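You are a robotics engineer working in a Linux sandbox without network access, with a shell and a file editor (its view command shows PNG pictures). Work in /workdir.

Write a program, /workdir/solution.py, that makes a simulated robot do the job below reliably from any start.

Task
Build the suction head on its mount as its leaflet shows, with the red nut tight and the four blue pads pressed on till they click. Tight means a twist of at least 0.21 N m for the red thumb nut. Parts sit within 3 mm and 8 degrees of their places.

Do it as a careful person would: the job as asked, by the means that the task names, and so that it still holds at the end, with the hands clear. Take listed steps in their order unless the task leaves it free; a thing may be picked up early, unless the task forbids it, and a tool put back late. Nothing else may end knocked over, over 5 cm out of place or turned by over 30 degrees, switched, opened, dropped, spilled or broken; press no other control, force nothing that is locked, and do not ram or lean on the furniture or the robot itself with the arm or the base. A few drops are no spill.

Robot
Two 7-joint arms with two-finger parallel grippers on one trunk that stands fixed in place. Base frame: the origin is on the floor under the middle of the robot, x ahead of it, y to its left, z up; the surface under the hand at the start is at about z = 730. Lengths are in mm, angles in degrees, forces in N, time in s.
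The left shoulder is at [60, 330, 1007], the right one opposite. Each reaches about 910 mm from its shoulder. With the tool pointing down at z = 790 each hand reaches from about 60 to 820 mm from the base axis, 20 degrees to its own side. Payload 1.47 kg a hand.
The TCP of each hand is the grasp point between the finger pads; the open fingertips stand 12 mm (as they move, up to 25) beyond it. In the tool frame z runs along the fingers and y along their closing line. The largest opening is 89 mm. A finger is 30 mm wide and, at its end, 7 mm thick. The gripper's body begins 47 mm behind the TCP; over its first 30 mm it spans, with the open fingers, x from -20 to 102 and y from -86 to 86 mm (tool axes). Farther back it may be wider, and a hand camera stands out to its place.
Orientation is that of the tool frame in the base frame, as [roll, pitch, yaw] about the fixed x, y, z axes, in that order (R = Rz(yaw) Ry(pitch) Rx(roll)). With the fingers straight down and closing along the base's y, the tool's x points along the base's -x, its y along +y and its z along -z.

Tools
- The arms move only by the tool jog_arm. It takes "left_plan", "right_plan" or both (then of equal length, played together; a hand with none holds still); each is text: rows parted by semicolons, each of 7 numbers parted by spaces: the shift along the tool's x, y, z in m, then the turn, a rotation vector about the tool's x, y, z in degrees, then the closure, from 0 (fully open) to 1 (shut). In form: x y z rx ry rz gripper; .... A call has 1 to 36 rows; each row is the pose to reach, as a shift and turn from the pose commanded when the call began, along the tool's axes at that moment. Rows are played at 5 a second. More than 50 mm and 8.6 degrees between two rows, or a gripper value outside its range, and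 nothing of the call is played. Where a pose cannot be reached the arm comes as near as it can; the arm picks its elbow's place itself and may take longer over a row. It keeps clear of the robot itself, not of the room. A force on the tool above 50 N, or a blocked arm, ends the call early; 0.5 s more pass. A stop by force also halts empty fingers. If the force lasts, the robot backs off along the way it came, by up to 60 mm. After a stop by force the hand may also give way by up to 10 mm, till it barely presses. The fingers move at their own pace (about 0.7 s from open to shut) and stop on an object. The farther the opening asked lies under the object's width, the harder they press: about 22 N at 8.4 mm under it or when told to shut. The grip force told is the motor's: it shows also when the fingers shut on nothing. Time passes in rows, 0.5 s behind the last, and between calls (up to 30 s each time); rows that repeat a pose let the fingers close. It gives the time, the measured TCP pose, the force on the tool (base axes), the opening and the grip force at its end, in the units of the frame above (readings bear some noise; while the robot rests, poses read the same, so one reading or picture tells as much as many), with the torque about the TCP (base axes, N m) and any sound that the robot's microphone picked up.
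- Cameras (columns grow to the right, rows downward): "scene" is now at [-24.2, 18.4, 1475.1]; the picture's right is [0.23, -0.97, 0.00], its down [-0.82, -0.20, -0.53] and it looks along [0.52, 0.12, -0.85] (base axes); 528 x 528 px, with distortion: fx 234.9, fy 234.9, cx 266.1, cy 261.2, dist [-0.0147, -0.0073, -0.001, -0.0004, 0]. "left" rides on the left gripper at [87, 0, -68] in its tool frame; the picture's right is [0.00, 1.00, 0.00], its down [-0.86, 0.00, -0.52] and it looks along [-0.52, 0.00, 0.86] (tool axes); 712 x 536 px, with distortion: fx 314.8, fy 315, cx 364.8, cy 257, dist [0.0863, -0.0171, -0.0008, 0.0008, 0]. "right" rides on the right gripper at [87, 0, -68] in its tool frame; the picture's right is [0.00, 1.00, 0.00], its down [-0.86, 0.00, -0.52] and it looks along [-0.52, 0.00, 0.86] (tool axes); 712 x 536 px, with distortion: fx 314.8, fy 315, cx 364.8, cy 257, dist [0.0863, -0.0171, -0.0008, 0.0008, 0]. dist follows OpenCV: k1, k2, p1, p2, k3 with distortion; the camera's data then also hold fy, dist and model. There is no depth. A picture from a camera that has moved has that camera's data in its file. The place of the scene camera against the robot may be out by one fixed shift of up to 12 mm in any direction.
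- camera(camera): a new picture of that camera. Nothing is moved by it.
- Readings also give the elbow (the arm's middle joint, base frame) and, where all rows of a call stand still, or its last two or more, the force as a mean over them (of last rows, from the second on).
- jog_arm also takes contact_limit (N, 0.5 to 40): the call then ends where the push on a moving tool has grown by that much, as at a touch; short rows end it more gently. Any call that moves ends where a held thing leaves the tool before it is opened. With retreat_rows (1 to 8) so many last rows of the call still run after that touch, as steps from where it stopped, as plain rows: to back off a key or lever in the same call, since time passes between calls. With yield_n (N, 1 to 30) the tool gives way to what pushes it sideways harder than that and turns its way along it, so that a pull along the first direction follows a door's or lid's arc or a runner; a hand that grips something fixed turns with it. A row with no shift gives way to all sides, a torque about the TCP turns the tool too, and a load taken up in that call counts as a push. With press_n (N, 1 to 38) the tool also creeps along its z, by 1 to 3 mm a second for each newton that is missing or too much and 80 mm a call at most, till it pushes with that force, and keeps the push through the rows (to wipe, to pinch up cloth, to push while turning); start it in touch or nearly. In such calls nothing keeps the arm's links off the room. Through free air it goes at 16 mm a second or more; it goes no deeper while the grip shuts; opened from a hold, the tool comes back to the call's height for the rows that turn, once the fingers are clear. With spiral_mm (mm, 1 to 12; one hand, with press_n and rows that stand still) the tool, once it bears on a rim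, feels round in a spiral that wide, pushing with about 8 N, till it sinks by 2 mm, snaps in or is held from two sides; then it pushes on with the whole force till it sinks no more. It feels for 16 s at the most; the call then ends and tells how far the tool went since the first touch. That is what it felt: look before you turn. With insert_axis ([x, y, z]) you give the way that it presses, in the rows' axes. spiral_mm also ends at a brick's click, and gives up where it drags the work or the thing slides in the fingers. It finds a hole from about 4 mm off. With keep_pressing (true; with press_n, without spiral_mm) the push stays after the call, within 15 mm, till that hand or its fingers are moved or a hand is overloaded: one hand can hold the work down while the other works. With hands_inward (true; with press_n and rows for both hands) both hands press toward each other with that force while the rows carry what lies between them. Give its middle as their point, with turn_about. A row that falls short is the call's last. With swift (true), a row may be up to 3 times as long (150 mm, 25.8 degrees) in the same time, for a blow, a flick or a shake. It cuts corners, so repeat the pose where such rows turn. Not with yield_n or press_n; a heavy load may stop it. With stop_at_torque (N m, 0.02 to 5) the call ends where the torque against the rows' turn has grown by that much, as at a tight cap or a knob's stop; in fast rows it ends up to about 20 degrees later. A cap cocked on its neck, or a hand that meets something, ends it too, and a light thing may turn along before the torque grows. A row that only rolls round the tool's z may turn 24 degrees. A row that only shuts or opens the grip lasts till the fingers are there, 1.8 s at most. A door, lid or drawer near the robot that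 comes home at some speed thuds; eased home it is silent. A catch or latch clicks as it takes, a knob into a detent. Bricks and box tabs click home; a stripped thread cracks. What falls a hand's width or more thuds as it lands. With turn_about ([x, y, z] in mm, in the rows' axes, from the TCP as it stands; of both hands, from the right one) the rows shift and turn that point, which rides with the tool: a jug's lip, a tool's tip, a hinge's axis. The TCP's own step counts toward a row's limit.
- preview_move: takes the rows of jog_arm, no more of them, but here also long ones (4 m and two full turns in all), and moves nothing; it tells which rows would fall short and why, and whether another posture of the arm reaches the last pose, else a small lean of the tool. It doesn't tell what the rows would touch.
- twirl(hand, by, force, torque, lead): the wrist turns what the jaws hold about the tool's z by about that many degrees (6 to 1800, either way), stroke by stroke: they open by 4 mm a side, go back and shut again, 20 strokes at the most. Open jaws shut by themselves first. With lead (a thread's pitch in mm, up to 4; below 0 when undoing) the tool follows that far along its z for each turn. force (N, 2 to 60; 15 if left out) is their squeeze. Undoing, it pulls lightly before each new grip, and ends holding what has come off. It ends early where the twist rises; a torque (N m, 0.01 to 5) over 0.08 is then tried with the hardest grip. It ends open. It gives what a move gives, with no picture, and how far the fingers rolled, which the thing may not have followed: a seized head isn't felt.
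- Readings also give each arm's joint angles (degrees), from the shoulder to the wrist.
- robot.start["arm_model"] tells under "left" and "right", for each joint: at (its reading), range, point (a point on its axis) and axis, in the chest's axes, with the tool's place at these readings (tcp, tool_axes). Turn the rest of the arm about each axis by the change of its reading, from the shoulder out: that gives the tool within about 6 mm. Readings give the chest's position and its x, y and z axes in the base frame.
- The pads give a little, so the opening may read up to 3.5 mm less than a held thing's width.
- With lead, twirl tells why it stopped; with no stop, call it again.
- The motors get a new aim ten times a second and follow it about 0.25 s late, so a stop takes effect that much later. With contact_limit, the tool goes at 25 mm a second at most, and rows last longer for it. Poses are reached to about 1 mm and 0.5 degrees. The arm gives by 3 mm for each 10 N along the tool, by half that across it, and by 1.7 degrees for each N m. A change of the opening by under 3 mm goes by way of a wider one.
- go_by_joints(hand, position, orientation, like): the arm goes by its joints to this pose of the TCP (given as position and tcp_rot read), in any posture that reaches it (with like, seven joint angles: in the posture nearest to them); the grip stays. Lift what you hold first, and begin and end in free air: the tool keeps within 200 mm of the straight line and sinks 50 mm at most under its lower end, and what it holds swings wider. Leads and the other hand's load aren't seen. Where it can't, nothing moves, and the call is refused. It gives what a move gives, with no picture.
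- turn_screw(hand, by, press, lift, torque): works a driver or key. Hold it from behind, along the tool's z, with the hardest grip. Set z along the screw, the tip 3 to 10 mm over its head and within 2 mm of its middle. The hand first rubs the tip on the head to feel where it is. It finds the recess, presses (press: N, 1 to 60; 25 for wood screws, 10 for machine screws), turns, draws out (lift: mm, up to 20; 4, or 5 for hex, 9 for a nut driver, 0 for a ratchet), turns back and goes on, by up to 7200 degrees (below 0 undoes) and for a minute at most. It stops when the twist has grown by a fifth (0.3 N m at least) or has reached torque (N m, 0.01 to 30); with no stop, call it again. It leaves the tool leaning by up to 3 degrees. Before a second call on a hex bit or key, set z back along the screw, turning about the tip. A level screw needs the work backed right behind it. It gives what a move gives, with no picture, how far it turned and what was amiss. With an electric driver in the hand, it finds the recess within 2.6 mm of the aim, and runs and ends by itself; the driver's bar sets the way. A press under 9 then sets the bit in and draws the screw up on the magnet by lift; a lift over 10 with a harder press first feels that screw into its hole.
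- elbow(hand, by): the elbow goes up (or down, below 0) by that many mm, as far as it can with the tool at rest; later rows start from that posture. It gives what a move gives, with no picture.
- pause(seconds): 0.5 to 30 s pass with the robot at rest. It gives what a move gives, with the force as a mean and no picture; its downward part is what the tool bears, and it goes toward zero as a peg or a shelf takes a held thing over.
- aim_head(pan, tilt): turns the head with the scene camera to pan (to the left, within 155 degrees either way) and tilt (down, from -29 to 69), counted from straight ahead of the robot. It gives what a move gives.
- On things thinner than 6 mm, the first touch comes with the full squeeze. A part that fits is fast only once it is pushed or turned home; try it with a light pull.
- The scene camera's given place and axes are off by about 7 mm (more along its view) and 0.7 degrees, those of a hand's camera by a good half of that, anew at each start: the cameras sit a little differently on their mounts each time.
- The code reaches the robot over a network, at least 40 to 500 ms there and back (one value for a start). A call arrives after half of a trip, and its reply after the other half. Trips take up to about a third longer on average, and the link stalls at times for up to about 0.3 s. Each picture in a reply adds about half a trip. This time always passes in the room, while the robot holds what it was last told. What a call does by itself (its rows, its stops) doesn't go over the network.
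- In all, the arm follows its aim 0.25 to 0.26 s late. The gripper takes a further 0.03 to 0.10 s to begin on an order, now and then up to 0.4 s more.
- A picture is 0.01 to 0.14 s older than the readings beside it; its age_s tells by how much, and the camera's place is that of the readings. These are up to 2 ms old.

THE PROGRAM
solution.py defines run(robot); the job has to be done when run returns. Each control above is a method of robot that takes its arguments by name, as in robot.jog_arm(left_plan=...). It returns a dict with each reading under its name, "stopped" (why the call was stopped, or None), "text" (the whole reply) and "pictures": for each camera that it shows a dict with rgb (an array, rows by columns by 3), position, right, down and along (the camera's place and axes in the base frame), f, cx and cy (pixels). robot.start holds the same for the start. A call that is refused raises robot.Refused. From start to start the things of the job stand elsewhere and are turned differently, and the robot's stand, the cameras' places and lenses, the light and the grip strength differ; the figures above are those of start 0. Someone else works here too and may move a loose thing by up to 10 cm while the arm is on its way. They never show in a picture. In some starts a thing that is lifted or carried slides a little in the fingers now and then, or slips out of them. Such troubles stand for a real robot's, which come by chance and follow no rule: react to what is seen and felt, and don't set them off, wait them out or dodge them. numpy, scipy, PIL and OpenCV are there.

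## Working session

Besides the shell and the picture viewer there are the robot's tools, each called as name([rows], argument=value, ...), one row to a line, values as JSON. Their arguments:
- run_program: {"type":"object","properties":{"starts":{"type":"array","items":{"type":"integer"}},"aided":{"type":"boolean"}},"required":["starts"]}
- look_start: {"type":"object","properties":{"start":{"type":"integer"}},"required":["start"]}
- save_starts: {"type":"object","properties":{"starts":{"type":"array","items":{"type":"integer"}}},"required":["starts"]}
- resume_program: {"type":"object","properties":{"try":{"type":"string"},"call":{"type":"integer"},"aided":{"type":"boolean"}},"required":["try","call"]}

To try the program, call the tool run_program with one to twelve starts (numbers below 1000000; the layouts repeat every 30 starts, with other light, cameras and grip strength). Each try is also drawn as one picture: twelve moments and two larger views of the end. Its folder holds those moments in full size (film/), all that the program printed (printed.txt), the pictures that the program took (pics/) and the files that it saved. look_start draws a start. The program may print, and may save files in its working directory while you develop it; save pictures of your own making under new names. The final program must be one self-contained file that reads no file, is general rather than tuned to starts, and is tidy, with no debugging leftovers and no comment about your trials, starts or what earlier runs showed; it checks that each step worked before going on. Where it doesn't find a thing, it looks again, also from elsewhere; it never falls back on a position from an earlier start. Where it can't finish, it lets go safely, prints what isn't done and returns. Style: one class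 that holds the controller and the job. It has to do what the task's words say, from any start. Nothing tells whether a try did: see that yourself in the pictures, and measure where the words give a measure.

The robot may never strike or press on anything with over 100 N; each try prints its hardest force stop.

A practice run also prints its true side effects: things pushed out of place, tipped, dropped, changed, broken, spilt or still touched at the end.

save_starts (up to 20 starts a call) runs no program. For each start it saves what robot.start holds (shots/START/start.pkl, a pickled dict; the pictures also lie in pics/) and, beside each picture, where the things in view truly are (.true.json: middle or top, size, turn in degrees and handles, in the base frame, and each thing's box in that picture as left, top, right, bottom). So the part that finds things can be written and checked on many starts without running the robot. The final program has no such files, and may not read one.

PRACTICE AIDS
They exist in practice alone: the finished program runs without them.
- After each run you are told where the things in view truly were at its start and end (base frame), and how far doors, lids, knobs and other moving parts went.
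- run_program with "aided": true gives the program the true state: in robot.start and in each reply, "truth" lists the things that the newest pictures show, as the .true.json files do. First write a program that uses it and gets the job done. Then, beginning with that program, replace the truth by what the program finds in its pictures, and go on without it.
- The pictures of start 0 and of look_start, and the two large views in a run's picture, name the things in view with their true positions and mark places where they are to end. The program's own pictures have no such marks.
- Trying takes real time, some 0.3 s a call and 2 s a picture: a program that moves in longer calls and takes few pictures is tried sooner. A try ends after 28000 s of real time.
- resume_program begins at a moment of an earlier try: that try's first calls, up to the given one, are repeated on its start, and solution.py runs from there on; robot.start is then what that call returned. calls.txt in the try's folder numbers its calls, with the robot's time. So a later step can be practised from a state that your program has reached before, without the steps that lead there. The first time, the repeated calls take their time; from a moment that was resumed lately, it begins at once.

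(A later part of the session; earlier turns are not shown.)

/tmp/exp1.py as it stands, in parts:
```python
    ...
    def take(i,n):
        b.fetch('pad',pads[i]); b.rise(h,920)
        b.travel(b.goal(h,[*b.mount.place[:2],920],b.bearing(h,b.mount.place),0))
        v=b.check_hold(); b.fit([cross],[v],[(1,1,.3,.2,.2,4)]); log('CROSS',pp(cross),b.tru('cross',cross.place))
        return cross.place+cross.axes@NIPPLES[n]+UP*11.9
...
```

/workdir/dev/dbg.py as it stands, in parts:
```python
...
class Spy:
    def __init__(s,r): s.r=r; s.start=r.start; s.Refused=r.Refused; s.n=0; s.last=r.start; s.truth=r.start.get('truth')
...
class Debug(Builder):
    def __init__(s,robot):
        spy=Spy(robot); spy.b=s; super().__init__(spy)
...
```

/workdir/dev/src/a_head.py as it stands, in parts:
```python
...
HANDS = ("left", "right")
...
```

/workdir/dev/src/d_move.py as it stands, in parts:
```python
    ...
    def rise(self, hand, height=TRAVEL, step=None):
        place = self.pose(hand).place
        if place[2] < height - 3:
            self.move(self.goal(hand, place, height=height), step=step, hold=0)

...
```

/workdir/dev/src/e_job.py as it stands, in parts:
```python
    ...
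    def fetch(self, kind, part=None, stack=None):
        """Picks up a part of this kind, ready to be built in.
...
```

```bash
cd /workdir && cat dev/src/d_move.py dev/src/e_job.py
```

```text
    # ------------------------------------------------------------------ moving

    @staticmethod
    def bearing(hand, place):
        return heading(place - SHOULDERS[hand])

    def pose(self, hand):
        """The measured pose, with the yaw counted the way the wrist is wound."""
        place = np.array(self.state[hand + "_position"], float) + UP * self.cameras[hand].error[6]
        axes = Rotation.from_euler("xyz", self.state[hand + "_tcp_rot"], degrees=True).as_matrix()
        wound = self.bearing(hand, place) + self.state[hand + "_joint angles"][6] * (1 if hand == "left" else -1)
        return Record(hand=hand, place=place, axes=axes, yaw=wound + wrap(heading(axes[:, 1]) + 90 - wound),
                      tilt=np.degrees(np.arctan2(axes[2, 0], -axes[2, 2])))

    def goal(self, hand, place=None, yaw=None, tilt=None, height=None):
        """A pose to go to; what is not given stays as it was last aimed at."""
        last = self.aims[hand]
        place = np.array(last.place if place is None else place, float)
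        place[2] = place[2] if height is None else height
        bearing = self.bearing(hand, place)
        yaw = last.yaw if yaw is None else bearing + wrap(yaw - bearing)
        tilt = last.tilt if tilt is None else tilt
        return Record(hand=hand, place=place, yaw=yaw, tilt=tilt, axes=tool_axes(yaw, tilt))

    def move(self, *goals, step=None, opening=None, hold=1, limit=None):
        """Moves straight to the goals. With a force limit, tells whether a touch ended the move."""
        starts = [self.pose(goal.hand) for goal in goals]
        pace = step or (22.0 if self.held else 32.0)
        count = max(max(np.linalg.norm(goal.place - start.place) / pace,
                        np.hypot(goal.yaw - start.yaw, goal.tilt - start.tilt) / 5.6, 1) for goal, start in zip(goals, starts))
        shares = np.arange(1, np.ceil(count) + 1) / np.ceil(count)
        if step is None:
            shares = shares * shares * (3 - 2 * shares)
        rows = np.r_[shares, np.ones(hold)]
        arguments = {} if limit is None else {"contact_limit": limit}
        for goal, start in zip(goals, starts):
            self.openings[goal.hand] = self.openings[goal.hand] if opening is None else opening
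            self.aims[goal.hand] = goal
            plan = []
            for share in rows[:36]:
                axes = tool_axes(start.yaw + share * (goal.yaw - start.yaw), start.tilt + share * (goal.tilt - start.tilt))
                plan.append([*start.axes.T @ (goal.place - start.place) * share / 1000,
                             *Rotation.from_matrix(start.axes.T @ axes).as_rotvec(degrees=True),
                             np.clip(1 - self.openings[goal.hand] / 89, 0, 1)])
            arguments[goal.hand + "_plan"] = "; ".join(" ".join(f"{value:.5f}" for value in row) for row in plan)
        self.state = self.robot.jog_arm(**arguments)
        stopped = self.state["stopped"]
        if self.held and self.state[self.held.hand + "_grip_width"] < self.held.width - 6:
            lost, self.held = self.held, None
            raise Setback(f"the {lost.kind} slipped out of the fingers")
        if stopped and limit is None:
            raise Setback(stopped)
        if not stopped and len(shares) > 36:
            return self.move(*goals, step=step, hold=hold, limit=limit)
        for goal in goals if not stopped else ():
            now = self.pose(goal.hand)
            if np.linalg.norm(now.place - goal.place) > 15 or np.hypot(now.yaw - goal.yaw, now.tilt - goal.tilt) > 4:
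                self.blocked.append(goal)
                raise Setback(f"the {goal.hand} arm fell short of its goal")
        return bool(stopped)

    def settle(self, goal, within=0.4, limit=6):
        """Comes down onto a pose in small steps, till the hand stands right over it."""
        for above in (3.0, 1.5, 0.0, 0.0, 0.0):
            if self.move(self.goal(goal.hand, goal.place + UP * above, goal.yaw, goal.tilt), step=5, limit=limit):
                return False
            if np.linalg.norm((self.pose(goal.hand).place - goal.place)[:2]) < within:
                break
        return True

    def grip(self, hand, opening):
        """Sets the fingers where the hand stands, and gives the width that they come to."""
        self.move(self.goal(hand, self.pose(hand).place), opening=opening, hold=3)
        return self.state[hand + "_grip_width"]

    def rise(self, hand, height=TRAVEL, step=None):
        place = self.pose(hand).place
        if place[2] < height - 3:
            self.move(self.goal(hand, place, height=height), step=step, hold=0)

    def travel(self, goal, opening=None):
        """Goes to a pose in free air, once the other hand is out of the way."""
        other = HANDS[goal.hand == "left"]
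        self.rise(goal.hand, min(TRAVEL, goal.place[2]))
        if np.linalg.norm(self.pose(other).place - self.parking(other).place) > 30:
            self.rise(other)
            self.move(self.parking(other), hold=0)
        self.move(goal, opening=opening, hold=2)

    def parking(self, hand):
        place = SHOULDERS[hand] * [0, 1.5, 1] + [400, 0, 0]
        return self.goal(hand, place, self.bearing(hand, place), 0)

    def look(self, hand):
        return self.make_view(hand, self.robot.camera(camera=hand)["pictures"][hand], self.state)

    # ------------------------------------------------------------------ planning poses

    @staticmethod
    def stretch(hand, place, axes):
        """Distance from the shoulder to the wrist at a pose; the arm is straight at about 640."""
        x, y, z = (SHOULDERS[hand] - place) @ axes
        return np.hypot(np.hypot(x, y) - 76, z + 247)

    def within_reach(self, hand, place, yaw, tilt):
        """A goal, drawn toward the shoulder as far as the arm needs it."""
        goal = self.goal(hand, place, yaw, tilt)
        while self.stretch(hand, goal.place, goal.axes) > 620:
            goal = self.goal(hand, goal.place - 10 * turn("z", self.bearing(hand, goal.place))[:, 0], yaw, tilt)
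        return goal

    def builders(self, place=None):
        """The hands that can work straight down at the mount, or at another place."""
        place = np.r_[(self.mount.place if place is None else place)[:2], TRAVEL]
        stretches = {hand: self.stretch(hand, place, tool_axes(0, 0)) for hand in HANDS}
        return [hand for hand in HANDS if stretches[hand] < max(615, min(*stretches.values(), 634) + 1)]

    def columns(self, parts):
        """The mount, the boards and these parts as upright columns: x, y, radius, top."""
        rows = [(x, y, 4, z) for x, y, z in self.boards]
        for part in [self.mount, *parts]:
            radius, height = max(r for r, _ in PROFILES[part.kind]), PROFILES[part.kind][-1][1]
            if abs(part.axes[2, 2]) < 0.9:
                rows.append((*self.middle(part)[:2], np.hypot(radius, height / 2), self.middle(part)[2] + radius))
                continue
            rows.append((*part.place[:2], radius, self.middle(part)[2] + height / 2))
            extras = {"mount": [(0, 0, 14, 20), (50, 0, 16, 7), (-50, 0, 16, 7)], "coupling": [(0, 0, 8, 86)],
                      "cross": [(*place[:2] * share, 14, 22) for place in NIPPLES for share in (0.65, 1.04)]}
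            rows += [(*(part.place + part.axes @ [x, y, 0])[:2], r, part.place[2] + z) for x, y, r, z in extras.get(part.kind, ())]
        return np.array(rows)

    @staticmethod
    def gripper(width, opening):
        """Points on the fingers, the body and the wrist, in the tool frame."""
        fingers = [(x, side * (opening / 2 + out * (7 + 0.45 * back)), fingertip(width) - back)
                   for x in (-15, 0, 15) for side in (-1, 1) for out in (0, 1) for back in (0, 10, 20, 35, 50)]
        body = [(x, y, -47) for x in np.linspace(-20, 102, 12) for y in np.linspace(-1, 1, 13) * (86 if x < 30 else 48)]
        camera = [(114, y, z) for y in (-45, 0, 45) for z in (-65, -95)]
        return np.vstack([fingers, body, camera, circle(55, -80), circle(60, -130), circle(70, -200), circle(110, -250)])

    def clearance(self, points, columns):
        """The least distance of some points from the columns and the leaflet."""
        columns = columns[np.linalg.norm(columns[:, :2] - points[0, :2], axis=1) < np.where(columns[:, 3] < TABLE + 10, 150, 400)]
        beside = np.linalg.norm(points[:, None, :2] - columns[:, :2], axis=2) - columns[:, 2]
        return min(np.maximum(beside, points[:, 2:] - columns[:, 3]).min(initial=99), self.before_leaflet(points).min() - 4)

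    def best_pose(self, goals, width, opening, others):
        """Of these goals, the one that is easiest to reach and leaves most room, or None."""
        shape, columns, ranked = self.gripper(width, opening), self.columns(others), []
        for goal in goals:
            stretches = [self.stretch(goal.hand, np.r_[goal.place[:2], z], goal.axes) for z in (goal.place[2], TRAVEL)]
            wrist = abs(goal.yaw - self.bearing(goal.hand, goal.place))
            if max(stretches) > 622 or min(stretches) < 200 or wrist > (135 if abs(goal.tilt) < 25 else 105):
                continue
            if any(goal.hand == bad.hand and np.linalg.norm((goal.place - bad.place)[:2]) < 50
                   and np.hypot(goal.yaw - bad.yaw, 2 * (goal.tilt - bad.tilt)) < 25 for bad in self.blocked):
                continue
            room = self.clearance(shape @ goal.axes.T + goal.place, columns)
            if room > 2:
                idle = np.linalg.norm(self.aims[goal.hand].place - self.parking(goal.hand).place) < 30
                cost = -min(room, 12) + (wrist / 70) ** 2 + abs(goal.tilt) / 8 + max(max(stretches) - 560, 0) / 25 + idle
                ranked.append((cost, goal))
        return min(ranked, key=lambda pair: pair[0], default=(0, None))[1]

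    def grasp(self, part, hand, yaw, tilt):
        """The pose from which a hand grips a part."""
        width, height, past = GRIPS[part.kind]
        if part.axes[2, 2] < 0.9 or abs(tilt) > 25:
            height, past = (21.0, 12.0) if part.kind == "pad" else (PROFILES[part.kind][-1][1] / 2, 8.0)
        axes = tool_axes(yaw, tilt)
        spot = part.place + part.axes[:, 2] * height
        corner = spot[2] + past * axes[2, 2] - 15 * abs(axes[2, 0])
        return self.goal(hand, spot - (fingertip(width) - past) * axes[:, 2] + UP * max(0, TABLE + 1.5 - corner), yaw, tilt)

    def plan_grasp(self, part, others, direct):
        """A grasp that lets the part go straight onto the mount, or else one to set it down anew."""
        lean = np.degrees(np.arccos(np.clip(part.axes[2, 2], -1, 1)))
        if lean < 20:
            square = part.kind == "cross" or getattr(part, "square", False)
            first = heading(part.axes[:, 0]) + 45 * (part.kind == "cross")
            ways = [(yaw, tilt) for yaw in (first + np.arange(0, 360, 90) if square else range(0, 360, 10))
                    for tilt in ([0] if direct else [0, 8, 16, 22, -8, -16])]
        elif direct:
            return None
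        else:
            ends = range(0, 360, 15) if lean > 150 else heading(part.axes[:, 2]) + np.array([0, 180][:1 + (part.kind != "pad")])
            lean = min(lean, 90)
            ways = [way for yaw in ends for way in ((yaw, -lean / 3), (yaw + 180, 2 * lean / 3))]
        hands = self.builders() if direct else HANDS
        width = GRIPS[part.kind][0]
        return self.best_pose([self.grasp(part, hand, *way) for hand in hands for way in ways], width, width + 18, others)

    # ------------------------------------------------------------------ taking stock

    def wanted(self):
        """The kinds of the parts still to be built in, one entry a part."""
        return [kind for kind, _, _ in STEPS[len(self.built):]]

    def others(self, part):
        return [other for other in self.parts + self.built if other is not part]

    def survey(self, sideways=0.0):
        """Looks over the bench with both hands, and lists the loose parts and the boards."""
        for hand in HANDS:
            self.rise(hand, TRAVEL + 40)
        self.overview = []
        for ahead in (320, 460, 600):
            self.move(*[self.goal(hand, [ahead + sideways / 2, (175 + sideways) * side, TABLE + 280], sideways / 3 * side, 17)
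                        for hand, side in zip(HANDS, (1, -1))], opening=89, hold=2)
            self.overview += [self.look(hand) for hand in HANDS]
        if self.mount is None:
            self.mount = next((part for part in self.detect(self.overview, ["mount"]) if part.score > 0.7), None)
            if self.mount is None:
                return
        self.leaflet = self.leaflet or self.find_leaflet(self.overview)
        wanted = self.wanted()
        found = [part for part in self.detect(self.overview, sorted(set(wanted))) if 35 < self.apart(part, self.mount) < 520]
        self.parts = [part for kind in sorted(set(wanted)) for part in [p for p in found if p.kind == kind][:wanted.count(kind)]]
        wood = []
        for view in self.overview:
            colours, valid, places = self.from_above(view, self.mount.place + UP * 8, 400, 4.0)
            mask = self.tinted("wood", cv2.cvtColor(colours / 255, cv2.COLOR_RGB2HSV)) & valid & (self.before_leaflet(places) > 10)
            wood.append(cv2.morphologyEx(mask.astype(np.uint8), cv2.MORPH_OPEN, np.ones((5, 5))))
        self.boards = places[::2, ::2][np.any(wood, axis=0)[::2, ::2]]

    def take_stock(self):
        """Surveys, from other places if need be, till the mount and all parts are found."""
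        for sideways in (0.0, 70.0, -45.0):
            self.survey(sideways)
            if self.mount is not None and len(self.parts) == len(self.wanted()):
                return
        if self.mount is None:
            raise Setback("the mount was not found")

    def calibrate(self, hand):
        """Finds how the camera truly sits on the hand, from views all round the mount."""
        views = [view for view in self.overview if view.hand == hand]
        bearing = self.bearing(hand, self.mount.place)
        for wrist, tilt in ((-115, 0), (-55, 32), (0, -8), (55, 32), (115, 0)):
            axes = tool_axes(bearing + wrist, tilt)
            sight = axes @ [-0.42, 0, 0.91]
            lens = axes @ self.cameras[hand].place
            place = self.mount.place - lens + sight * (TRAVEL - 15 + lens[2] - TABLE) / sight[2]
            self.travel(self.within_reach(hand, place, bearing + wrist, tilt))
            views.append(self.look(hand))
        mount = Record(kind="mount", place=self.mount.place.copy(), axes=self.mount.axes)
        parts = [mount] + [part for part in self.parts if part.axes[2, 2] > 0.99]
        spreads = [(8, 8, 5 if part.kind in RESTS else 0.15, 0.01, 0.01, 0.01 if part.kind in TINTS else 4) for part in parts]
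        self.fit(parts, views, spreads, (14, 12, 10, 8, 6, 4, 3, 2, 2), calibrate=hand)
        if mount.score < 0.7:
            self.cameras[hand].error = np.zeros(7)
            raise Setback(f"the {hand} camera could not be calibrated")
        self.mount = self.mounts[hand] = mount

    def confirm(self, part, hand, yaw):
        """Takes a close look at a part; tells whether it and its neighbours are still as they were listed."""
        self.travel(self.within_reach(hand, np.r_[self.middle(part)[:2], TRAVEL], yaw, 0), opening=GRIPS[part.kind][0] + 18)
        view = self.look(hand)
        found = [new for new in self.detect([view], sorted(set(self.wanted()))) if 35 < self.apart(new, self.mount) < 520]
        unseen, strays, unchanged = list(self.parts), [], False
        for new in found:
            old = next((old for old in unseen if old.kind == new.kind and self.apart(old, new) < 15), None)
            if old is None:
                strays.append(new)
                continue
            unseen = [other for other in unseen if other is not old]
            if old is part:
                unchanged = self.apart(old, new) < 12 and abs(old.axes[2, 2] - new.axes[2, 2]) < 0.3
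                if part.kind == "cross":
                    new.axes = turn("z", heading(old.axes[:, 0]) + wrap(heading(new.axes[:, 0]) - heading(old.axes[:, 0]), 90))
                old.place, old.axes = new.place, old.axes if part.kind == "coupling" else new.axes
        gone = [part] if any(old is part for old in unseen) else []
        for new in (new for new in strays if new.score > 0.65):
            alike = [old for old in unseen if old.kind == new.kind and self.apart(old, new) < 130]
            if sum(old.kind == new.kind for old in self.parts) < self.wanted().count(new.kind):
                self.parts.append(new)
            elif alike:
                gone.append(min(alike, key=lambda old: (old is not part, self.apart(old, new))))
                self.parts.append(new)
                unchanged = False
        self.parts = [old for old in self.parts if not any(old is other for other in gone)]
        return unchanged

    # ------------------------------------------------------------------ handling parts

    def pick(self, part, goal):
        """Grips a part and lifts it; tells whether it is held as planned."""
        hand, width = goal.hand, GRIPS[part.kind][0]
        self.move(self.goal(hand, goal.place, goal.yaw, goal.tilt, height=max(goal.place[2] + 35, TRAVEL if abs(goal.tilt) > 1 else 0)), hold=0)
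        if abs(goal.tilt) > 1:
            self.move(self.goal(hand, height=goal.place[2] + 35), hold=0)
        if not self.settle(goal, within=0.8) or self.move(goal, step=4, limit=6):
            raise Setback(f"the fingers met something on the way to the {part.kind}")
        reading = self.grip(hand, 0)
        if part.kind == "coupling":
            cornered = width + 1.2 < reading < 1.5 * width + 1
            part.axes, part.square = turn("z", goal.yaw + 45 * cornered), True
            if cornered:
                self.grip(hand, width + 18)
                return False
        if abs(reading - width) > 3:
            raise Setback(f"the fingers did not close on the {part.kind}")
        now = self.pose(hand)
        offset = (part.place - now.place) @ now.axes
        offset[1] -= ((self.middle(part) - now.place) @ now.axes)[1]
        self.held = Record(kind=part.kind, hand=hand, width=reading, offset=offset, axes=now.axes.T @ part.axes)
        self.parts = [other for other in self.parts if other is not part]
        self.rise(hand, now.place[2] + 20, step=8)
        return True

    def carried(self):
        """The held part, where it now is."""
        now = self.pose(self.held.hand)
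        return Record(kind=self.held.kind, place=now.place + now.axes @ self.held.offset, axes=now.axes @ self.held.axes)

    def check_hold(self):
        """Measures how the part sits in the fingers, and gives the picture."""
        view, part, now = self.look(self.held.hand), self.carried(), self.pose(self.held.hand)
        spin = 0.01 if part.kind != "cross" else 2
        self.fit([part], [view], [(3, 1, 3, 0.3, 2, spin)], (16, 12, 8, 6, 4, 3, 2, 2), now.axes)
        if part.score > 0.4:
            self.held.offset, self.held.axes = (part.place - now.place) @ now.axes, now.axes.T @ part.axes
        return view

    def upright_tilt(self):
        """The tilt of the tool at which the held part stands upright."""
        x, _, z = self.held.axes[:, 2]
        return wrap(np.degrees(np.arctan2(x, -z)) - 15, 360 if self.held.kind == "pad" else 180) + 15

    def release(self):
        """Lets go of the held part and lifts the hand clear of it."""
        held, self.held = self.held, None
        self.grip(held.hand, held.width + 15)
        self.rise(held.hand, self.pose(held.hand).place[2] + 25, step=10)

    def free_spots(self, near):
        """Bare places on the bench from which a part can be built in later, nearest first."""
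        room = 0
        for view in self.overview:
            colours, valid, places = self.from_above(view, self.mount.place, 400, 2.5)
            bare = valid & (cv2.Canny(cv2.medianBlur(colours.astype(np.uint8), 5), 60, 90) == 0)
            room = np.maximum(room, 2.5 * cv2.distanceTransform(bare.astype(np.uint8), cv2.DIST_L2, 5))
        radius = 68 if self.held.kind == "cross" else max(r for r, _ in PROFILES[self.held.kind])
        spots = places[::6, ::6][room[::6, ::6] > radius + 10] * [1, 1, 0] + UP * TABLE
        columns = self.columns(self.parts)
        gaps = (np.linalg.norm(spots[:, None, :2] - columns[:, :2], axis=2) - columns[:, 2]).min(axis=1) - radius
        ranked = []
        for spot, gap in zip(spots, gaps):
            inside = cv2.pointPolygonTest(self.area, tuple(spot[:2]), True)
            distance = np.linalg.norm((spot - self.mount.place)[:2])
            if gap > 12 and inside > -15 and distance > 135 and any(
                    self.stretch(hand, spot + UP * (TRAVEL - TABLE), tool_axes(0, 0)) < 605 for hand in self.builders()):
                cramped = max(0, 45 - gap) * 5 + max(0, 130 - self.before_leaflet(spot)) * 4 + max(0, 170 - distance) * 2
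                ranked.append((np.linalg.norm((spot - near)[:2]) + cramped, spot))
        return [spot for _, spot in sorted(ranked, key=lambda pair: pair[0])]

    def set_down(self):
        """Puts the held part on a bare place, as near to upright as the wrist allows."""
        held, hand = self.held, self.held.hand
        self.rise(hand)
        self.check_hold()
        tilt = np.clip(self.upright_tilt(), -30, 60)
        for spot in self.free_spots(self.pose(hand).place)[:60]:
            goals = []
            for yaw in range(0, 360, 15):
                axes = tool_axes(yaw, tilt)
                part = Record(kind=held.kind, place=axes @ held.offset, axes=axes @ held.axes)
                goals.append(self.goal(hand, spot - np.r_[self.middle(part)[:2], self.lowest(part)], yaw, tilt))
            goal = self.best_pose(goals, held.width, held.width + 15, self.parts + self.built)
            if goal:
                break
        else:
            raise Setback(f"there is no bare place for the {held.kind}")
        self.travel(self.goal(hand, goal.place, goal.yaw, goal.tilt, height=max(TRAVEL, goal.place[2] + 105)))
        self.move(self.goal(hand, height=goal.place[2] + 35), hold=0)
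        self.move(self.goal(hand, height=goal.place[2] + 5), step=5, limit=5)
        self.move(self.goal(hand, height=goal.place[2] - 4), step=2, limit=3)
        part = self.carried()
        if abs(part.axes[2, 2]) > 0.9:
            part.axes = turn("z", heading(part.axes[:, 0]))
            part.place[2] = TABLE
        self.parts.append(part)
        self.release()
        return part

    def fetch(self, kind, part=None, stack=None):
        """Picks up a part of this kind, ready to be built in.

        A part that lies badly is first set down anew. Given the stack that will stand in its way
        later, the part is only made ready and left on the bench.
        """
        for _ in range(10):
            if not any(part is other for other in self.parts):
                if not any(other.kind == kind for other in self.parts):
                    self.take_stock()
                alike = [other for other in self.parts if other.kind == kind]
                if not alike:
                    raise Setback(f"no {kind} was found")
                part = min(alike, key=lambda other: self.apart(other, part or self.mount))
            goal = self.plan_grasp(part, self.others(part) + (stack or []), True)
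            if goal and stack:
                return
            direct = goal is not None
            goal = goal or self.plan_grasp(part, self.others(part), False)
            if goal is None:
                raise Setback(f"the {kind} cannot be gripped where it is")
            if not self.confirm(part, goal.hand, goal.yaw):
                continue
            yaw = goal.yaw
            if kind == "cross":
                yaw += wrap(heading(part.axes[:, 0]) + 45 - yaw, 90)
            elif abs(part.axes[2, 2]) < 0.9:
                yaw += wrap(heading(part.axes[:, 2]) - yaw, 180)
            if self.pick(part, self.grasp(part, goal.hand, yaw, goal.tilt)):
                if direct:
                    return
                part = self.set_down()
        raise Setback(f"the {kind} could not be picked up")
```

```bash
cd /workdir && cat dev/dbg.py /tmp/exp1.py dev/mk.py dev/offline.py dev/layouts.py
```

```text
import pickle,time,traceback
np.set_printoptions(precision=2,suppress=True,linewidth=200)
LOG=open('log.txt','w')
def log(*a):
    print(*a,file=LOG,flush=True)
class Spy:
    def __init__(s,r): s.r=r; s.start=r.start; s.Refused=r.Refused; s.n=0; s.last=r.start; s.truth=r.start.get('truth')
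    def __getattr__(s,name):
        def call(**kw):
            s.n+=1; L=getattr(s.r,name)(**kw)
            if 'truth' in L: s.truth=L['truth']
            if name=='camera':
                pickle.dump({'pictures':{h:{k:v for k,v in p.items() if k!='rgb'} for h,p in L['pictures'].items()},'truth':L.get('truth'),'last':{k:v for k,v in s.last.items() if k not in('pictures','truth','text')},'err':{h:c.error.copy() for h,c in s.b.cameras.items()},'cams':{h:vars(c).copy() for h,c in s.b.cameras.items()}},open(f'v{s.n:03d}.pkl','wb'))
                log(f'{s.n} camera',kw['camera']); return L
            if name=='preview_move': return L
            s.last=L
            hs=[h for h in HANDS if h+'_plan' in kw or kw.get('hand')==h]
            x=[l[:150] for l in L['text'].split('\n') if not l.startswith(('left_','right_','chest','head','t:')) and 'joints allow' not in l]
            for h in hs:
                p=s.b.aims[h]
                log(f"{s.n} {name[:3]} {h[0]} t{L['t']} at",L[h+'_position'],'err',(np.array(L[h+'_position'])+UP*s.b.cameras[h].error[6]-p.place).round(1),f'y{p.yaw:.0f} t{p.tilt:.0f}','j7',L[h+'_joint angles'][6],'F',L[h+'_contact_force'],'w',L[h+'_grip_width'],*([f"lim{kw['contact_limit']}"] if 'contact_limit' in kw else []),*x)
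            return L
        return call
def pp(p): return f"{p.kind} {p.place.round(2)} yaw {heading(p.axes[:,0]):.1f} lean {np.degrees(np.arccos(np.clip(p.axes[2,2],-1,1))):.1f} s{getattr(p,'score',-1):.2f}"
class Debug(Builder):
    def __init__(s,robot):
        spy=Spy(robot); spy.b=s; super().__init__(spy)
    def tru(s,kind,near):
        T=s.robot.truth or []; T=T.get('things',[]) if isinstance(T,dict) else T
        name={'nut':'red thumb','filter':'white filter','seal':'orange seal','pad':'suction pad'}.get(kind,kind)
        T=sorted([t for t in T if name in t['name']],key=lambda t:np.linalg.norm(np.array(t['centre'])-near))[:1]
        return [(t['centre'],t['yaw'],t['tilt']) for t in T]
    def survey(s,*a):
        super().survey(*a); log('SURVEY',s.mount and pp(s.mount),s.leaflet and (s.leaflet.foot,heading(s.leaflet.away)),len(s.boards)); [log('   ',pp(p),s.tru(p.kind,p.place)) for p in s.parts]
    def calibrate(s,h):
        try: super().calibrate(h)
        finally: e=s.cameras[h].error; log('CALIB',h,e[:3],np.degrees(e[3:6]),e[6:],pp(s.mount))
    def confirm(s,part,hand,yaw):
        a=pp(part); r=super().confirm(part,hand,yaw); log('CONFIRM',r,a,'->',pp(part),s.tru(part.kind,part.place),len(s.parts)); return r
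    def detect(s,views,kinds):
        F=super().detect(views,kinds)
        if len(views)==1: log('   seen',[f'{p.kind} {p.place[0]:.0f},{p.place[1]:.0f},{p.place[2]:.0f} {p.score:.2f}'+('' if p.axes[2,2]>.99 else f' up{p.axes[2,2]:.1f}') for p in F])
        return F
    def fit(s,parts,*a,**k):
        super().fit(parts,*a,**k); s.lastfit=parts[0]
    def check_hold(s):
        o=s.held.offset.copy(); v=super().check_hold(); c=s.carried()
        log('HOLD',s.held.kind,o,'->',s.held.offset,f'tilt {s.upright_tilt():.1f} score {s.lastfit.score:.2f}','mid',s.middle(c),s.tru(c.kind,c.place)); return v
    def say(s,*a): log('##',*a)
def run(robot):
    b=Debug(robot); h='right'
    for hh,e in {'left':[0.58,-3.77,0.54,0.11,0.13,-0.09],'right':[2.93,1.29,-6.39,-0.13,0.13,-0.17]}.items():
        b.cameras[hh]=Record(given=Rotation.from_euler('xyz',[-31.13,0,90],degrees=True).as_matrix(),place=np.array([86.6,0,-67.3]),error=np.r_[e[:3],np.radians(e[3:]),0])
    def part(kind,place,yaw=0): return Record(kind=kind,place=np.array(place,float),axes=turn('z',yaw))
    b.mount=part('mount',(495.05,128.1,730),90); b.openings[h]=50
    b.built=[part(k,b.mount.place+UP*z,90) for k,z,_ in STEPS[:7]]
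    b.parts=[part('pad',p) for p in [(419,63,730),(276,42,730),(403,241,730),(565,345,730)]]
    b.builders=lambda place=None:['right']
    pads=list(b.parts); cross=b.built[5]
    def bottom(): return b.carried().place
    def tr(): return b.tru('pad',b.pose(h).place)
    def take(i,n):
        b.fetch('pad',pads[i]); b.rise(h,920)
        b.travel(b.goal(h,[*b.mount.place[:2],920],b.bearing(h,b.mount.place),0))
        v=b.check_hold(); b.fit([cross],[v],[(1,1,.3,.2,.2,4)]); log('CROSS',pp(cross),b.tru('cross',cross.place))
        return cross.place+cross.axes@NIPPLES[n]+UP*11.9
    def over(T,z,o=(0,0)): return b.goal(h,T+[*o,z]-b.aims[h].axes@b.held.offset)
    def probe(T,o):
        b.settle(over(T,12.5,o),0.3); e=bottom()-T
        b.move(over(T,5,o),step=1.5,limit=2.5); log('PROBE',o,'before',e,'after',bottom()-T,tr()); return (bottom()-T)[2]<8
    try:
        T=take(0,2); log('T',T); b.move(over(T,22),hold=0)
        for o in [(0,0),(1,0),(-1,0),(0,1),(0,-1)]:
            if probe(T,o): break
        for f in (4,8,12,17,24):
            b.move(over(T,-9,o),step=1.2,limit=f); log('PRESS',f,bottom()-T,tr(),[k for k in b.state if 'sound' in k])
            if 'click' in b.state['text']: break
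        b.look(h); b.release(); log(tr()); b.rise(h,900); b.look(h); log(tr()); b.built.append(part('pad',T))
        T=take(1,1); log('T',T); b.move(over(T,22),hold=0)
        for o in [(2.4,0),(0,2.4),(-2,0),(0,-2),(1.6,0),(0,1.6),(-1.2,0),(0,-1.2),(.8,0),(0,.8),(0,0)]:
            if probe(T,o): break
        b.move(over(T,0,np.array(o)/2),step=1.5,limit=4); log('IN',bottom()-T,tr())
        b.release(); log(tr()); b.move(b.goal(h,T+UP*(27+25+12)),opening=0,hold=3)
        for f in (5,10,16,24,34):
            b.move(b.goal(h,T+UP*(27+25-12)),step=1.5,limit=f); log('PUSH',f,b.pose(h).place-T,tr())
            if 'click' in b.state['text']: break
        b.rise(h,900); b.look(h); log(tr())
    except Exception: log(traceback.format_exc())
    print(''.join(l for l in open('log.txt') if not l[0].isdigit() or 'sound' in l or 'click' in l))
import glob,sys
src=''.join(open(f).read() for f in sorted(glob.glob('/workdir/dev/src/*.py')))
for f in sys.argv[1:]: src+='\n\n'+open(f).read()
open('/workdir/solution.py','w').write(src); compile(src,'solution.py','exec'); print(len(src.split('\n')),'lines')
import sys,pickle,glob,importlib.util,numpy as np,cv2
sys.path.insert(0,'/workdir/dev')
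from mont import mont
np.set_printoptions(precision=2,suppress=True,linewidth=190)
src=open('/workdir/dev/src/a_head.py').read()+'class Builder:\n'+''.join(open(f).read() for f in sorted(glob.glob('/workdir/dev/src/[b-c]_*.py')))
exec(compile(src,'src','exec'))
class Off(Builder):
    def __init__(s,err=None):
        s.shapes=s.make_shapes(); s.leaflet=None; s.parts=[]; s.mount=None; s.built=[]
        s.cameras={h:Record(given=Rotation.from_euler('xyz',[-31.13,0,90],degrees=True).as_matrix(),place=np.array([86.6,0,-67.3]),error=np.zeros(7)) for h in HANDS}
        if err:
            for h,e in err.items(): s.cameras[h].error=np.r_[e[:3],np.radians(e[3:]),0]
    def load(s,f):
        r=pickle.load(open(f,'rb')); h=list(r['pictures'])[0]
        v=s.make_view(h,r['pictures'][h],r['last']); v.name=f; v.truth=r.get('truth'); return v
    def draw(s,v,parts,half=None,k=3):
        im=np.ascontiguousarray(v.image[...,::-1].astype(np.uint8))
        o=np.zeros(2)
        if half:
            p=parts[0]; c=s.project(v,(p.place+p.axes[:,2]*PROFILES[p.kind][-1][1]/2)[None])[0].round(); o=c-half
            im=cv2.getRectSubPix(im,(2*half+1,2*half+1),tuple(c))
        im=cv2.resize(im,None,fx=k,fy=k,interpolation=cv2.INTER_CUBIC)
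        for p in parts:
            P,uv,n,_=s.outline(v,p)
            if len(P)==0: continue
            e,ok=s.find_edges(v,p.kind,uv,n,2)
            for q,a,b in zip(uv,e,ok): cv2.circle(im,tuple(((q-o+.5)*k*16).astype(int).tolist()),20,(0,255,0) if b and abs(a)<1 else (255,0,255),-1,cv2.LINE_AA,4)
        return im[::-1,::-1]
CAM0={'left':[0.58,-3.77,0.54,0.11,0.13,-0.09],'right':[2.93,1.29,-6.39,-0.13,0.13,-0.17]}
def part(kind,place,yaw=0): return Record(kind=kind,place=np.array(place,float),axes=turn('z',yaw))
KIT=['coupling','seal','filter','sleeve','cross','nut','pad']
import json,numpy as np
K={'coupling':'black coupling','seal':'orange seal','filter':'white filter','sleeve':'green filter sleeve','cross':'silver cross','nut':'red thumb nut','pad':'blue suction pad'}
def layout(i):
    T={}
    for c in ('scene','left','right'):
        for t in json.load(open(f'/workdir/shots/{i%30}/pics/000_{c}.true.json'))['things']: T[(t['name'],tuple(t['centre']))]=t
    T=list(T.values()); off=None
    ref={'yellow limit sensor':(350,-250),'dock sign':(335,540),'white scale bar':(430,-292)}
    for t in T:
        if t['name'] in ref: off=np.array(t['centre'][:2])-ref[t['name']]
    if off is None:
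        off=min((np.array(t['centre'][:2]) for t in T if t['name']=='black thumb nut'),key=lambda p:p[1])-(410,502)
    parts=[(k,np.array(t['centre']),t['yaw'],t['tilt']) for k,n in K.items() for t in T if t['name']==n]
    return np.array([495,128])+off,parts,T
if __name__=='__main__':
    SH={'l':np.array([60,330]),'r':np.array([60,-330])}
    for i in range(30):
        M,P,T=layout(i)
        d={h:round(np.linalg.norm(M-s)) for h,s in SH.items()}
        nip=max(min(np.linalg.norm(M+o-s) for s in SH.values()) for o in np.array([[55,0],[0,55],[-55,0],[0,-55]]))
        ok=[h for h in SH if d[h]<690]
        rel=[(k,round(min(np.linalg.norm(c[:2]-SH[h]) for h in ok)),round(min(np.linalg.norm(c[:2]-s) for s in SH.values()))) for k,c,_,_ in P if min(np.linalg.norm(c[:2]-SH[h]) for h in ok)>690]
        near=[(k,round(np.linalg.norm(c[:2]-M))) for k,c,_,_ in P if np.linalg.norm(c[:2]-M)<100]
        print(i,M,d,round(nip),'relay',rel,'near',near,[(k,t) for k,c,_,t in P if t>3])
```

```bash
cd /workdir && python3 - <<'E'
s=open('dev/dbg.py').read()
s=s.replace("""    def __init__(s,r): s.r=r; s.start=r.start; s.Refused=r.Refused; s.n=0; s.last=r.start; s.truth=r.start.get('truth')""",
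"""    def __init__(s,r):
        s.r=r; s.start=r.start; s.Refused=r.Refused; s.n=0; s.last=r.start; s.truth=r.start.get('truth')
        if not all(h in (r.start.get('pictures') or {}) for h in HANDS):
            s.start=dict(r.start,pictures={h:r.camera(camera=h)['pictures'][h] for h in HANDS})""")
open('dev/dbg.py','w').write(s)
E
python3 dev/mk.py dev/dbg.py /tmp/exp1.py; tail -5 runs/009_start0/calls.txt; sed -n 172,180p runs/009_start0/calls.txt | cut -c1-200
```

```text
952 lines
173 292.1 s camera
174 353.5 s twirl
175 353.6 s camera
176 396.4 s twirl
177 396.4 s camera
172 292.1 s twirl
173 292.1 s camera
174 353.5 s twirl
175 353.6 s camera
176 396.4 s twirl
177 396.4 s camera
```

resume_program(try="009_start0", call=176, aided=true)

```text
start 0: the program ran to its end; ended at 410 s after 13 calls; force stops 0; side effects: sh pad1 is still touched; picture: runs/015_start0/film.png
truly, at the start (base frame, mm): black coupling middle [557.0, 247.0, 773.0], turned -83.0 degrees; orange seal middle [322.0, 311.0, 748.0], turned -94.0 degrees; orange seal middle [317.0, 221.0, 748.0], turned -94.0 degrees; white filter middle [430.0, 331.0, 745.0], turned 166.0 degrees; green filter sleeve middle [587.0, 113.0, 745.0], turned -97.0 degrees; silver cross middle [531.0, -53.0, 741.0], turned 167.0 degrees; red thumb nut middle [414.0, 182.0, 737.0], turned 38.0 degrees; blue suction pad middle [565.0, 345.0, 743.0], turned 147.0 degrees; blue suction pad middle [419.0, 63.0, 743.0], turned -109.0 degrees; blue suction pad middle [403.0, 241.0, 743.0], turned -126.0 degrees; blue suction pad middle [276.0, 42.0, 743.0], turned 165.0 degrees; black holder ring middle [488.0, 497.0, 740.0], turned 90.0 degrees; black thumb nut middle [410.0,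 502.0, 737.0], turned 90.0 degrees; black holder ring middle [570.0, 497.0, 740.0], turned 90.0 degrees; black holder ring middle [488.0, 577.0, 740.0], turned 90.0 degrees; dock sign middle [335.0, 540.0, 757.0], turned -90.0 degrees
truly, at the end (base frame, mm): black coupling middle [495.0, 128.0, 785.0], turned -89.0 degrees; orange seal middle [494.0, 128.0, 764.0], turned -92.0 degrees; green filter sleeve middle [494.0, 129.0, 782.0], turned -96.0 degrees; silver cross middle [495.0, 128.0, 813.0], turned -179.0 degrees; red thumb nut middle [495.0, 128.0, 821.0], turned -37.0 degrees; blue suction pad middle [565.0, 345.0, 743.0], turned 147.0 degrees; blue suction pad middle [419.0, 64.0, 868.0], turned -109.0 degrees; blue suction pad middle [403.0, 241.0, 743.0], turned -126.0 degrees; blue suction pad middle [276.0, 42.0, 743.0], turned 165.0 degrees; pad board middle [360.0, -7.0, 737.0], turned -90.0 degrees; seal board middle [319.0, 266.0, 741.0], turned -94.0 degrees; slide rail middle [373.0, -576.0, 737.0], turned -89.0 degrees; black grip middle [345.0, -397.0, 743.0], turned 90.0 degrees; slide rail middle [317.0, -564.0, 737.0], turned -91.0 degrees; slide bed middle [505.0, -572.0, 742.0], turned -90.0 degrees; blue limit sensor middle [350.0, -324.0, 743.0], turned -96.0 degrees
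   seen ['pad 565,346,730 0.96', 'pad 419,63,730 0.94', 'pad 275,42,730 0.91']
CONFIRM True pad [419.  63. 730.] yaw 0.0 lean 0.0 s-1.00 -> pad [419.18  63.13 730.  ] yaw 0.0 lean 0.0 s-1.00 [([419.0, 63.0, 743.0], -109.0, 0)] 4
HOLD pad [-0.15 -0.05 36.  ] -> [-0.34 -0.27 36.08] tilt -0.3 score 0.70 mid [419.35  64.23 867.42] [([419.0, 64.0, 868.0], -109.0, 1)]
Traceback (most recent call last):
  File "solution.py", line 934, in run
    T=take(0,2); log('T',T); b.move(over(T,22),hold=0)
  File "solution.py", line 925, in take
    b.fetch('pad',pads[i]); b.rise(h,920)
    ~~~~~~~^^^^^^^^^^^^^^^
  File "solution.py", line 853, in fetch
    part = self.set_down()
  File "solution.py", line 799, in set_down
    for spot in self.free_spots(self.pose(hand).place)[:60]:
                ~~~~~~~~~~~~~~~^^^^^^^^^^^^^^^^^^^^^^^
  File "solution.py", line 780, in free_spots
    spots = places[::6, ::6][room[::6, ::6] > radius + 10] * [1, 1, 0] + UP * TABLE
            ^^^^^^
UnboundLocalError: cannot access local variable 'places' where it is not associated with a value
```

```bash
cd /workdir && python3 - <<'E'
s=open('/tmp/exp1.py').read()
s=s.replace("    b.builders=lambda place=None:['right']\n","")
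s=s.replace("""        b.fetch('pad',pads[i]); b.rise(h,920)""","""        nonlocal h
        b.fetch('pad',pads[i]); h=b.held.hand; b.rise(h,920)""")
s=s.replace("T=take(0,2)","T=take(2,2)").replace("T=take(1,1)","T=take(3,1)")
open('/tmp/exp1.py','w').write(s)
E
python3 dev/mk.py dev/dbg.py /tmp/exp1.py
```

```text
952 lines
```

resume_program(try="009_start0", call=176, aided=true)

```text
start 0: the program ran to its end; ended at 433 s after 29 calls; force stops 0; side effects: sh nut is still touched; picture: runs/016_start0/film.png
truly, at the start (base frame, mm): black coupling middle [557.0, 247.0, 773.0], turned -83.0 degrees; orange seal middle [322.0, 311.0, 748.0], turned -94.0 degrees; orange seal middle [317.0, 221.0, 748.0], turned -94.0 degrees; white filter middle [430.0, 331.0, 745.0], turned 166.0 degrees; green filter sleeve middle [587.0, 113.0, 745.0], turned -97.0 degrees; silver cross middle [531.0, -53.0, 741.0], turned 167.0 degrees; red thumb nut middle [414.0, 182.0, 737.0], turned 38.0 degrees; blue suction pad middle [565.0, 345.0, 743.0], turned 147.0 degrees; blue suction pad middle [419.0, 63.0, 743.0], turned -109.0 degrees; blue suction pad middle [403.0, 241.0, 743.0], turned -126.0 degrees; blue suction pad middle [276.0, 42.0, 743.0], turned 165.0 degrees; black holder ring middle [488.0, 497.0, 740.0], turned 90.0 degrees; black thumb nut middle [410.0, 502.0, 737.0], turned 90.0 degrees; black holder ring middle [570.0, 497.0, 740.0], turned 90.0 degrees; black holder ring middle [488.0, 577.0, 740.0], turned 90.0 degrees; dock sign middle [335.0, 540.0, 757.0], turned -90.0 degrees
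truly, at the end (base frame, mm): black coupling middle [495.0, 128.0, 785.0], turned -89.0 degrees; orange seal middle [496.0, 129.0, 799.0], turned -93.0 degrees; orange seal middle [495.0, 128.0, 764.0], turned -93.0 degrees; green filter sleeve middle [495.0, 129.0, 782.0], turned -96.0 degrees; silver cross middle [495.0, 128.0, 813.0], turned -180.0 degrees; red thumb nut middle [495.0, 128.0, 821.0], turned -37.0 degrees; blue suction pad middle [565.0, 345.0, 743.0], turned 147.0 degrees; blue suction pad middle [419.0, 63.0, 743.0], turned -109.0 degrees; blue suction pad middle [496.0, 74.0, 827.0], turned -171.0 degrees; blue suction pad middle [276.0, 42.0, 743.0], turned 165.0 degrees; pad board middle [360.0, -7.0, 737.0], turned -90.0 degrees; suction head leaflet middle [755.0, 80.0, 863.0], turned -87.0 degrees; seal board middle [319.0, 266.0, 741.0], turned -94.0 degrees; slide rail middle [373.0, -576.0, 737.0], turned -89.0 degrees; black grip middle [345.0, -397.0, 743.0], turned 90.0 degrees; slide rail middle [317.0, -564.0, 737.0], turned -91.0 degrees
   seen ['pad 403,241,730 0.93']
CONFIRM True pad [403. 241. 730.] yaw 0.0 lean 0.0 s-1.00 -> pad [403.34 241.01 730.  ] yaw -0.0 lean 0.0 s-1.00 [([403.0, 241.0, 743.0], -126.0, 0)] 4
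HOLD pad [ 0.33  0.02 35.9 ] -> [-0.14  0.29 36.37] tilt -0.4 score 0.70 mid [497.02 128.53 897.63] [([498.0, 128.0, 898.0], -171.0, 1)]
CROSS cross [495.18 127.66 801.61] yaw 90.6 lean 0.0 s0.99 [([495.0, 128.0, 813.0], -179.0, 0)]
T [495.78  73.67 813.51]
PROBE (0, 0) before [-0.32  0.2  12.42] after [ 0.33 -0.11  5.42] [([496.0, 73.0, 833.0], -171.0, 1)]
PRESS 4 [-0.15 -0.1  -0.58] [([496.0, 73.0, 827.0], -171.0, 0)] []
PRESS 8 [-0.27 -0.52 -0.87] [([496.0, 73.0, 827.0], -171.0, 0)] []
PRESS 12 [ 1.06 -3.35 -1.78] [([497.0, 71.0, 826.0], -171.0, 2)] []
PRESS 17 [ 1.79 -5.85 -3.37] [([498.0, 69.0, 825.0], -171.0, 3)] []
PRESS 24 [ 0.19 -0.04 -8.48] [([497.0, 73.0, 827.0], -170.0, 0)] []
Traceback (most recent call last):
  File "solution.py", line 940, in run
    b.look(h); b.release(); log(tr()); b.rise(h,900); b.look(h); log(tr()); b.built.append(part('pad',T))
               ~~~~~~~~~^^
  File "solution.py", line 770, in release
    self.rise(held.hand, self.pose(held.hand).place[2] + 25, step=10)
    ~~~~~~~~~^^^^^^^^^^^^^^^^^^^^^^^^^^^^^^^^^^^^^^^^^^^^^^^^^^^^^^^^
  File "solution.py", line 515, in rise
    self.move(self.goal(hand, place, height=height), step=step, hold=0)
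    ~~~~~~~~~^^^^^^^^^^^^^^^^^^^^^^^^^^^^^^^^^^^^^^^^^^^^^^^^^^^^^^^^^^
  File "solution.py", line 488, in move
    raise Setback(stopped)
<run_path>.Setback: stopped in row 3 (left hand): the held thing left the tool; the commanded pose is now the measured one
```

```bash
cd /workdir; cat runs/016_start0/log.txt | cut -c1-330; ls runs/016_start0 runs/016_start0/pics
```

```text
1 jog r t390.2 at [495.3, 128.9, 889.8] err [ 0.5  0.4 -0.2] y31 t0 j7 19.8 F [0.0, -0.1, 0.3] w 49.5
2 jog r t395.0 at [400.3, -495.9, 1005.3] err [ 0.3 -0.9 -1.7] y-26 t0 j7 6.0 F [-0.2, 0.1, 0.4] w 49.5
3 jog l t397.2 at [403.0, 242.6, 887.9] err [ 0.   1.6 -2.1] y20 t0 j7 8.4 F [-0.4, 0.2, -0.2] w 46.5
4 camera left
   seen ['pad 403,241,730 0.93']
CONFIRM True pad [403. 241. 730.] yaw 0.0 lean 0.0 s-1.00 -> pad [403.34 241.01 730.  ] yaw -0.0 lean 0.0 s-1.00 [([403.0, 241.0, 743.0], -126.0, 0)] 4
5 jog l t398.9 at [404.1, 239.5, 803.4] err [ 0.8 -1.5  2.7] y20 t0 j7 12.9 F [0.0, 0.1, -0.2] w 46.5
6 jog l t401.0 at [403.0, 240.7, 767.6] err [-0.3 -0.3 -1.1] y20 t0 j7 11.8 F [-0.2, 0.7, -0.2] w 46.5 lim6
7 jog l t402.0 at [403.2, 240.3, 766.8] err [-0.1 -0.7  1.1] y20 t0 j7 11.5 F [-0.9, 0.6, -0.6] w 46.5 lim6
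8 jog l t403.8 at [403.1, 240.7, 765.9] err [-0.1  0.4 -0.9] y20 t0 j7 11.3 F [0.1, 0.1, 0.9] w 29.7
9 jog l t405.0 at [402.4, 239.7, 785.5] err [-0.7 -1.  -0.4] y20 t0 j7 15.8 F [-0.4, -0.4, -0.6] w 29.7
10 jog l t407.8 at [401.6, 241.2, 920.4] err [-0.8  1.5  0.4] y20 t0 j7 9.7 F [-1.1, -0.5, 0.5] w 29.7
11 jog l t411.3 at [497.4, 128.7, 920.5] err [2.3 0.6 0.5] y-25 t0 j7 13.7 F [0.5, -0.5, -0.1] w 29.7
12 camera left
HOLD pad [ 0.33  0.02 35.9 ] -> [-0.14  0.29 36.37] tilt -0.4 score 0.70 mid [497.02 128.53 897.63] [([498.0, 128.0, 898.0], -171.0, 1)]
CROSS cross [495.18 127.66 801.61] yaw 90.6 lean 0.0 s0.99 [([495.0, 128.0, 813.0], -179.0, 0)]
T [495.78  73.67 813.51]
13 jog l t412.9 at [495.8, 73.8, 871.9] err [-0.2 -0.1  0. ] y-25 t0 j7 25.6 F [-0.6, 0.1, -0.2] w 29.7
14 jog l t414.1 at [496.6, 73.6, 865.2] err [ 0.6 -0.3 -0.2] y-25 t0 j7 25.8 F [0.2, 0.2, 0.8] w 29.7 lim6
15 jog l t415.1 at [495.6, 73.4, 864.1] err [-0.4 -0.5  0.2] y-25 t0 j7 25.9 F [-0.5, 1.4, -1.4] w 29.7 lim6
16 jog l t416.0 at [495.3, 73.8, 862.6] err [-0.7 -0.1  0.2] y-25 t0 j7 26.7 F [0.1, 0.5, -1.6] w 29.7 lim6
17 jog l t417.0 at [497.0, 74.3, 862.6] err [1.  0.4 0.2] y-25 t0 j7 25.9 F [0.9, 0.4, 0.4] w 29.7 lim6
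18 jog l t418.0 at [495.8, 74.1, 862.3] err [-0.2  0.2 -0.1] y-25 t0 j7 25.9 F [0.2, 0.3, -0.2] w 29.7 lim6
19 jog l t419.8 at [496.2, 73.7, 855.3] err [ 0.2 -0.2  0.4] y-25 t0 j7 26.7 F [-0.8, 0.3, -0.4] w 29.7 lim2.5
PROBE (0, 0) before [-0.32  0.2  12.42] after [ 0.33 -0.11  5.42] [([496.0, 73.0, 833.0], -171.0, 1)]
20 jog l t422.1 at [495.8, 73.6, 849.3] err [-0.2 -0.3  8.4] y-25 t0 j7 27.6 F [-0.1, -0.3, 0.8] w 29.7 lim4 heard: snap stopped in row 8 (left hand): the force on the tool changed by as much as was asked; the commanded pose now lies on the row's line, as far along as th
PRESS 4 [-0.15 -0.1  -0.58] [([496.0, 73.0, 827.0], -171.0, 0)] []
21 jog l t423.7 at [495.9, 73.5, 849.0] err [-0.1 -0.4  8.1] y-25 t0 j7 27.0 F [-0.5, 0.9, 0.9] w 29.7 lim8 stopped in row 5 (left hand): the force on the tool changed by as much as was asked; the commanded pose now lies on the row's line, as far along as th
PRESS 8 [-0.27 -0.52 -0.87] [([496.0, 73.0, 827.0], -171.0, 0)] []
22 jog l t425.9 at [496.8, 70.8, 848.1] err [ 0.8 -3.1  7.2] y-25 t0 j7 27.1 F [-0.4, -0.2, 10.0] w 29.7 lim12
PRESS 12 [ 1.06 -3.35 -1.78] [([497.0, 71.0, 826.0], -171.0, 2)] []
23 jog l t428.1 at [497.7, 68.5, 846.5] err [ 1.7 -5.4  5.6] y-25 t0 j7 27.0 F [-1.6, -5.4, 20.3] w 29.7 lim17
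PRESS 17 [ 1.79 -5.85 -3.37] [([498.0, 69.0, 825.0], -171.0, 3)] []
24 jog l t430.3 at [496.0, 73.8, 841.4] err [-0.  -0.1  0.5] y-25 t0 j7 27.4 F [-1.7, -6.5, 20.0] w 29.5 lim24
PRESS 24 [ 0.19 -0.04 -8.48] [([497.0, 73.0, 827.0], -170.0, 0)] []
25 camera left
26 jog l t432.2 at [496.4, 79.8, 833.6] err [ 0.4  6.  -7.8] y-25 t0 j7 27.9 F [2.6, -2.7, 8.2] w 47.3
27 jog l t433.4 at [493.4, 80.1, 842.4] err [ -3.    0.3 -16.2] y-25 t0 j7 26.4 F [0.9, -2.5, 2.3] w 44.5 stopped in row 3 (left hand): the held thing left the tool; the commanded pose is now the measured one
Traceback (most recent call last):
  File "solution.py", line 940, in run
    b.look(h); b.release(); log(tr()); b.rise(h,900); b.look(h); log(tr()); b.built.append(part('pad',T))
               ~~~~~~~~~^^
  File "solution.py", line 770, in release
    self.rise(held.hand, self.pose(held.hand).place[2] + 25, step=10)
    ~~~~~~~~~^^^^^^^^^^^^^^^^^^^^^^^^^^^^^^^^^^^^^^^^^^^^^^^^^^^^^^^^
  File "solution.py", line 515, in rise
    self.move(self.goal(hand, place, height=height), step=step, hold=0)
    ~~~~~~~~~^^^^^^^^^^^^^^^^^^^^^^^^^^^^^^^^^^^^^^^^^^^^^^^^^^^^^^^^^^
  File "solution.py", line 488, in move
    raise Setback(stopped)
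<run_path>.Setback: stopped in row 3 (left hand): the held thing left the tool; the commanded pose is now the measured one

runs/016_start0:
calls.txt
film
film.png
log.txt
pics
printed.txt
solution.py
v004.pkl
v012.pkl
v025.pkl

runs/016_start0/pics:
216_left.json
216_left.png
217_right.json
217_right.png
221_left.json
221_left.png
230_left.json
230_left.png
243_left.json
243_left.png
```

```bash
cd /workdir && for r in 009 010 011; do echo == $r; grep -n -i "twirl\|twist\|torque\|rolled\|stroke" runs/${r}_start0/printed.txt | cut -c1-420 | tail -14; done; grep -n "twirl" runs/009_start0/solution.py runs/010_start0/solution.py
```

```text
== 009
28:r twirl at [495.5, 127.5, 848.0] [179.4, 0.1, -125.6] F [0.4, 0.0, 0.1] T [0.0, -0.01, -0.01] w 47.3 0.2 j7 164.6 t 292.1
29:      ['fingers rolled: 1070.0', 'strokes: 7']
31:r twirl at [495.1, 127.7, 845.4] [-179.3, 0.4, -125.9] F [0.0, 0.4, -0.6] T [0.01, 0.0, -0.03] w 47.3 0.1 j7 165.8 t 353.5
32:      ['fingers rolled: 900.0', 'strokes: 6']
34:r twirl at [495.0, 127.8, 844.9] [179.4, -1.0, 40.2] F [-0.1, -0.3, 0.2] T [0.0, 0.01, 0.0] w 46.3 0.0 j7 12.7 t 396.4
35:      ['fingers rolled: 234.0', 'strokes: 5', 'stopped: the twist at the wrist rose to the torque asked for']
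== 010
== 011
runs/009_start0/solution.py:92:        b.last=robot.twirl(hand=h,by=1800,lead=1.25,torque=0.3); b.show(h,'twirl'); b.sync(h); b.snap(h,f'n_tw{i}'); b.tru('nut')
```

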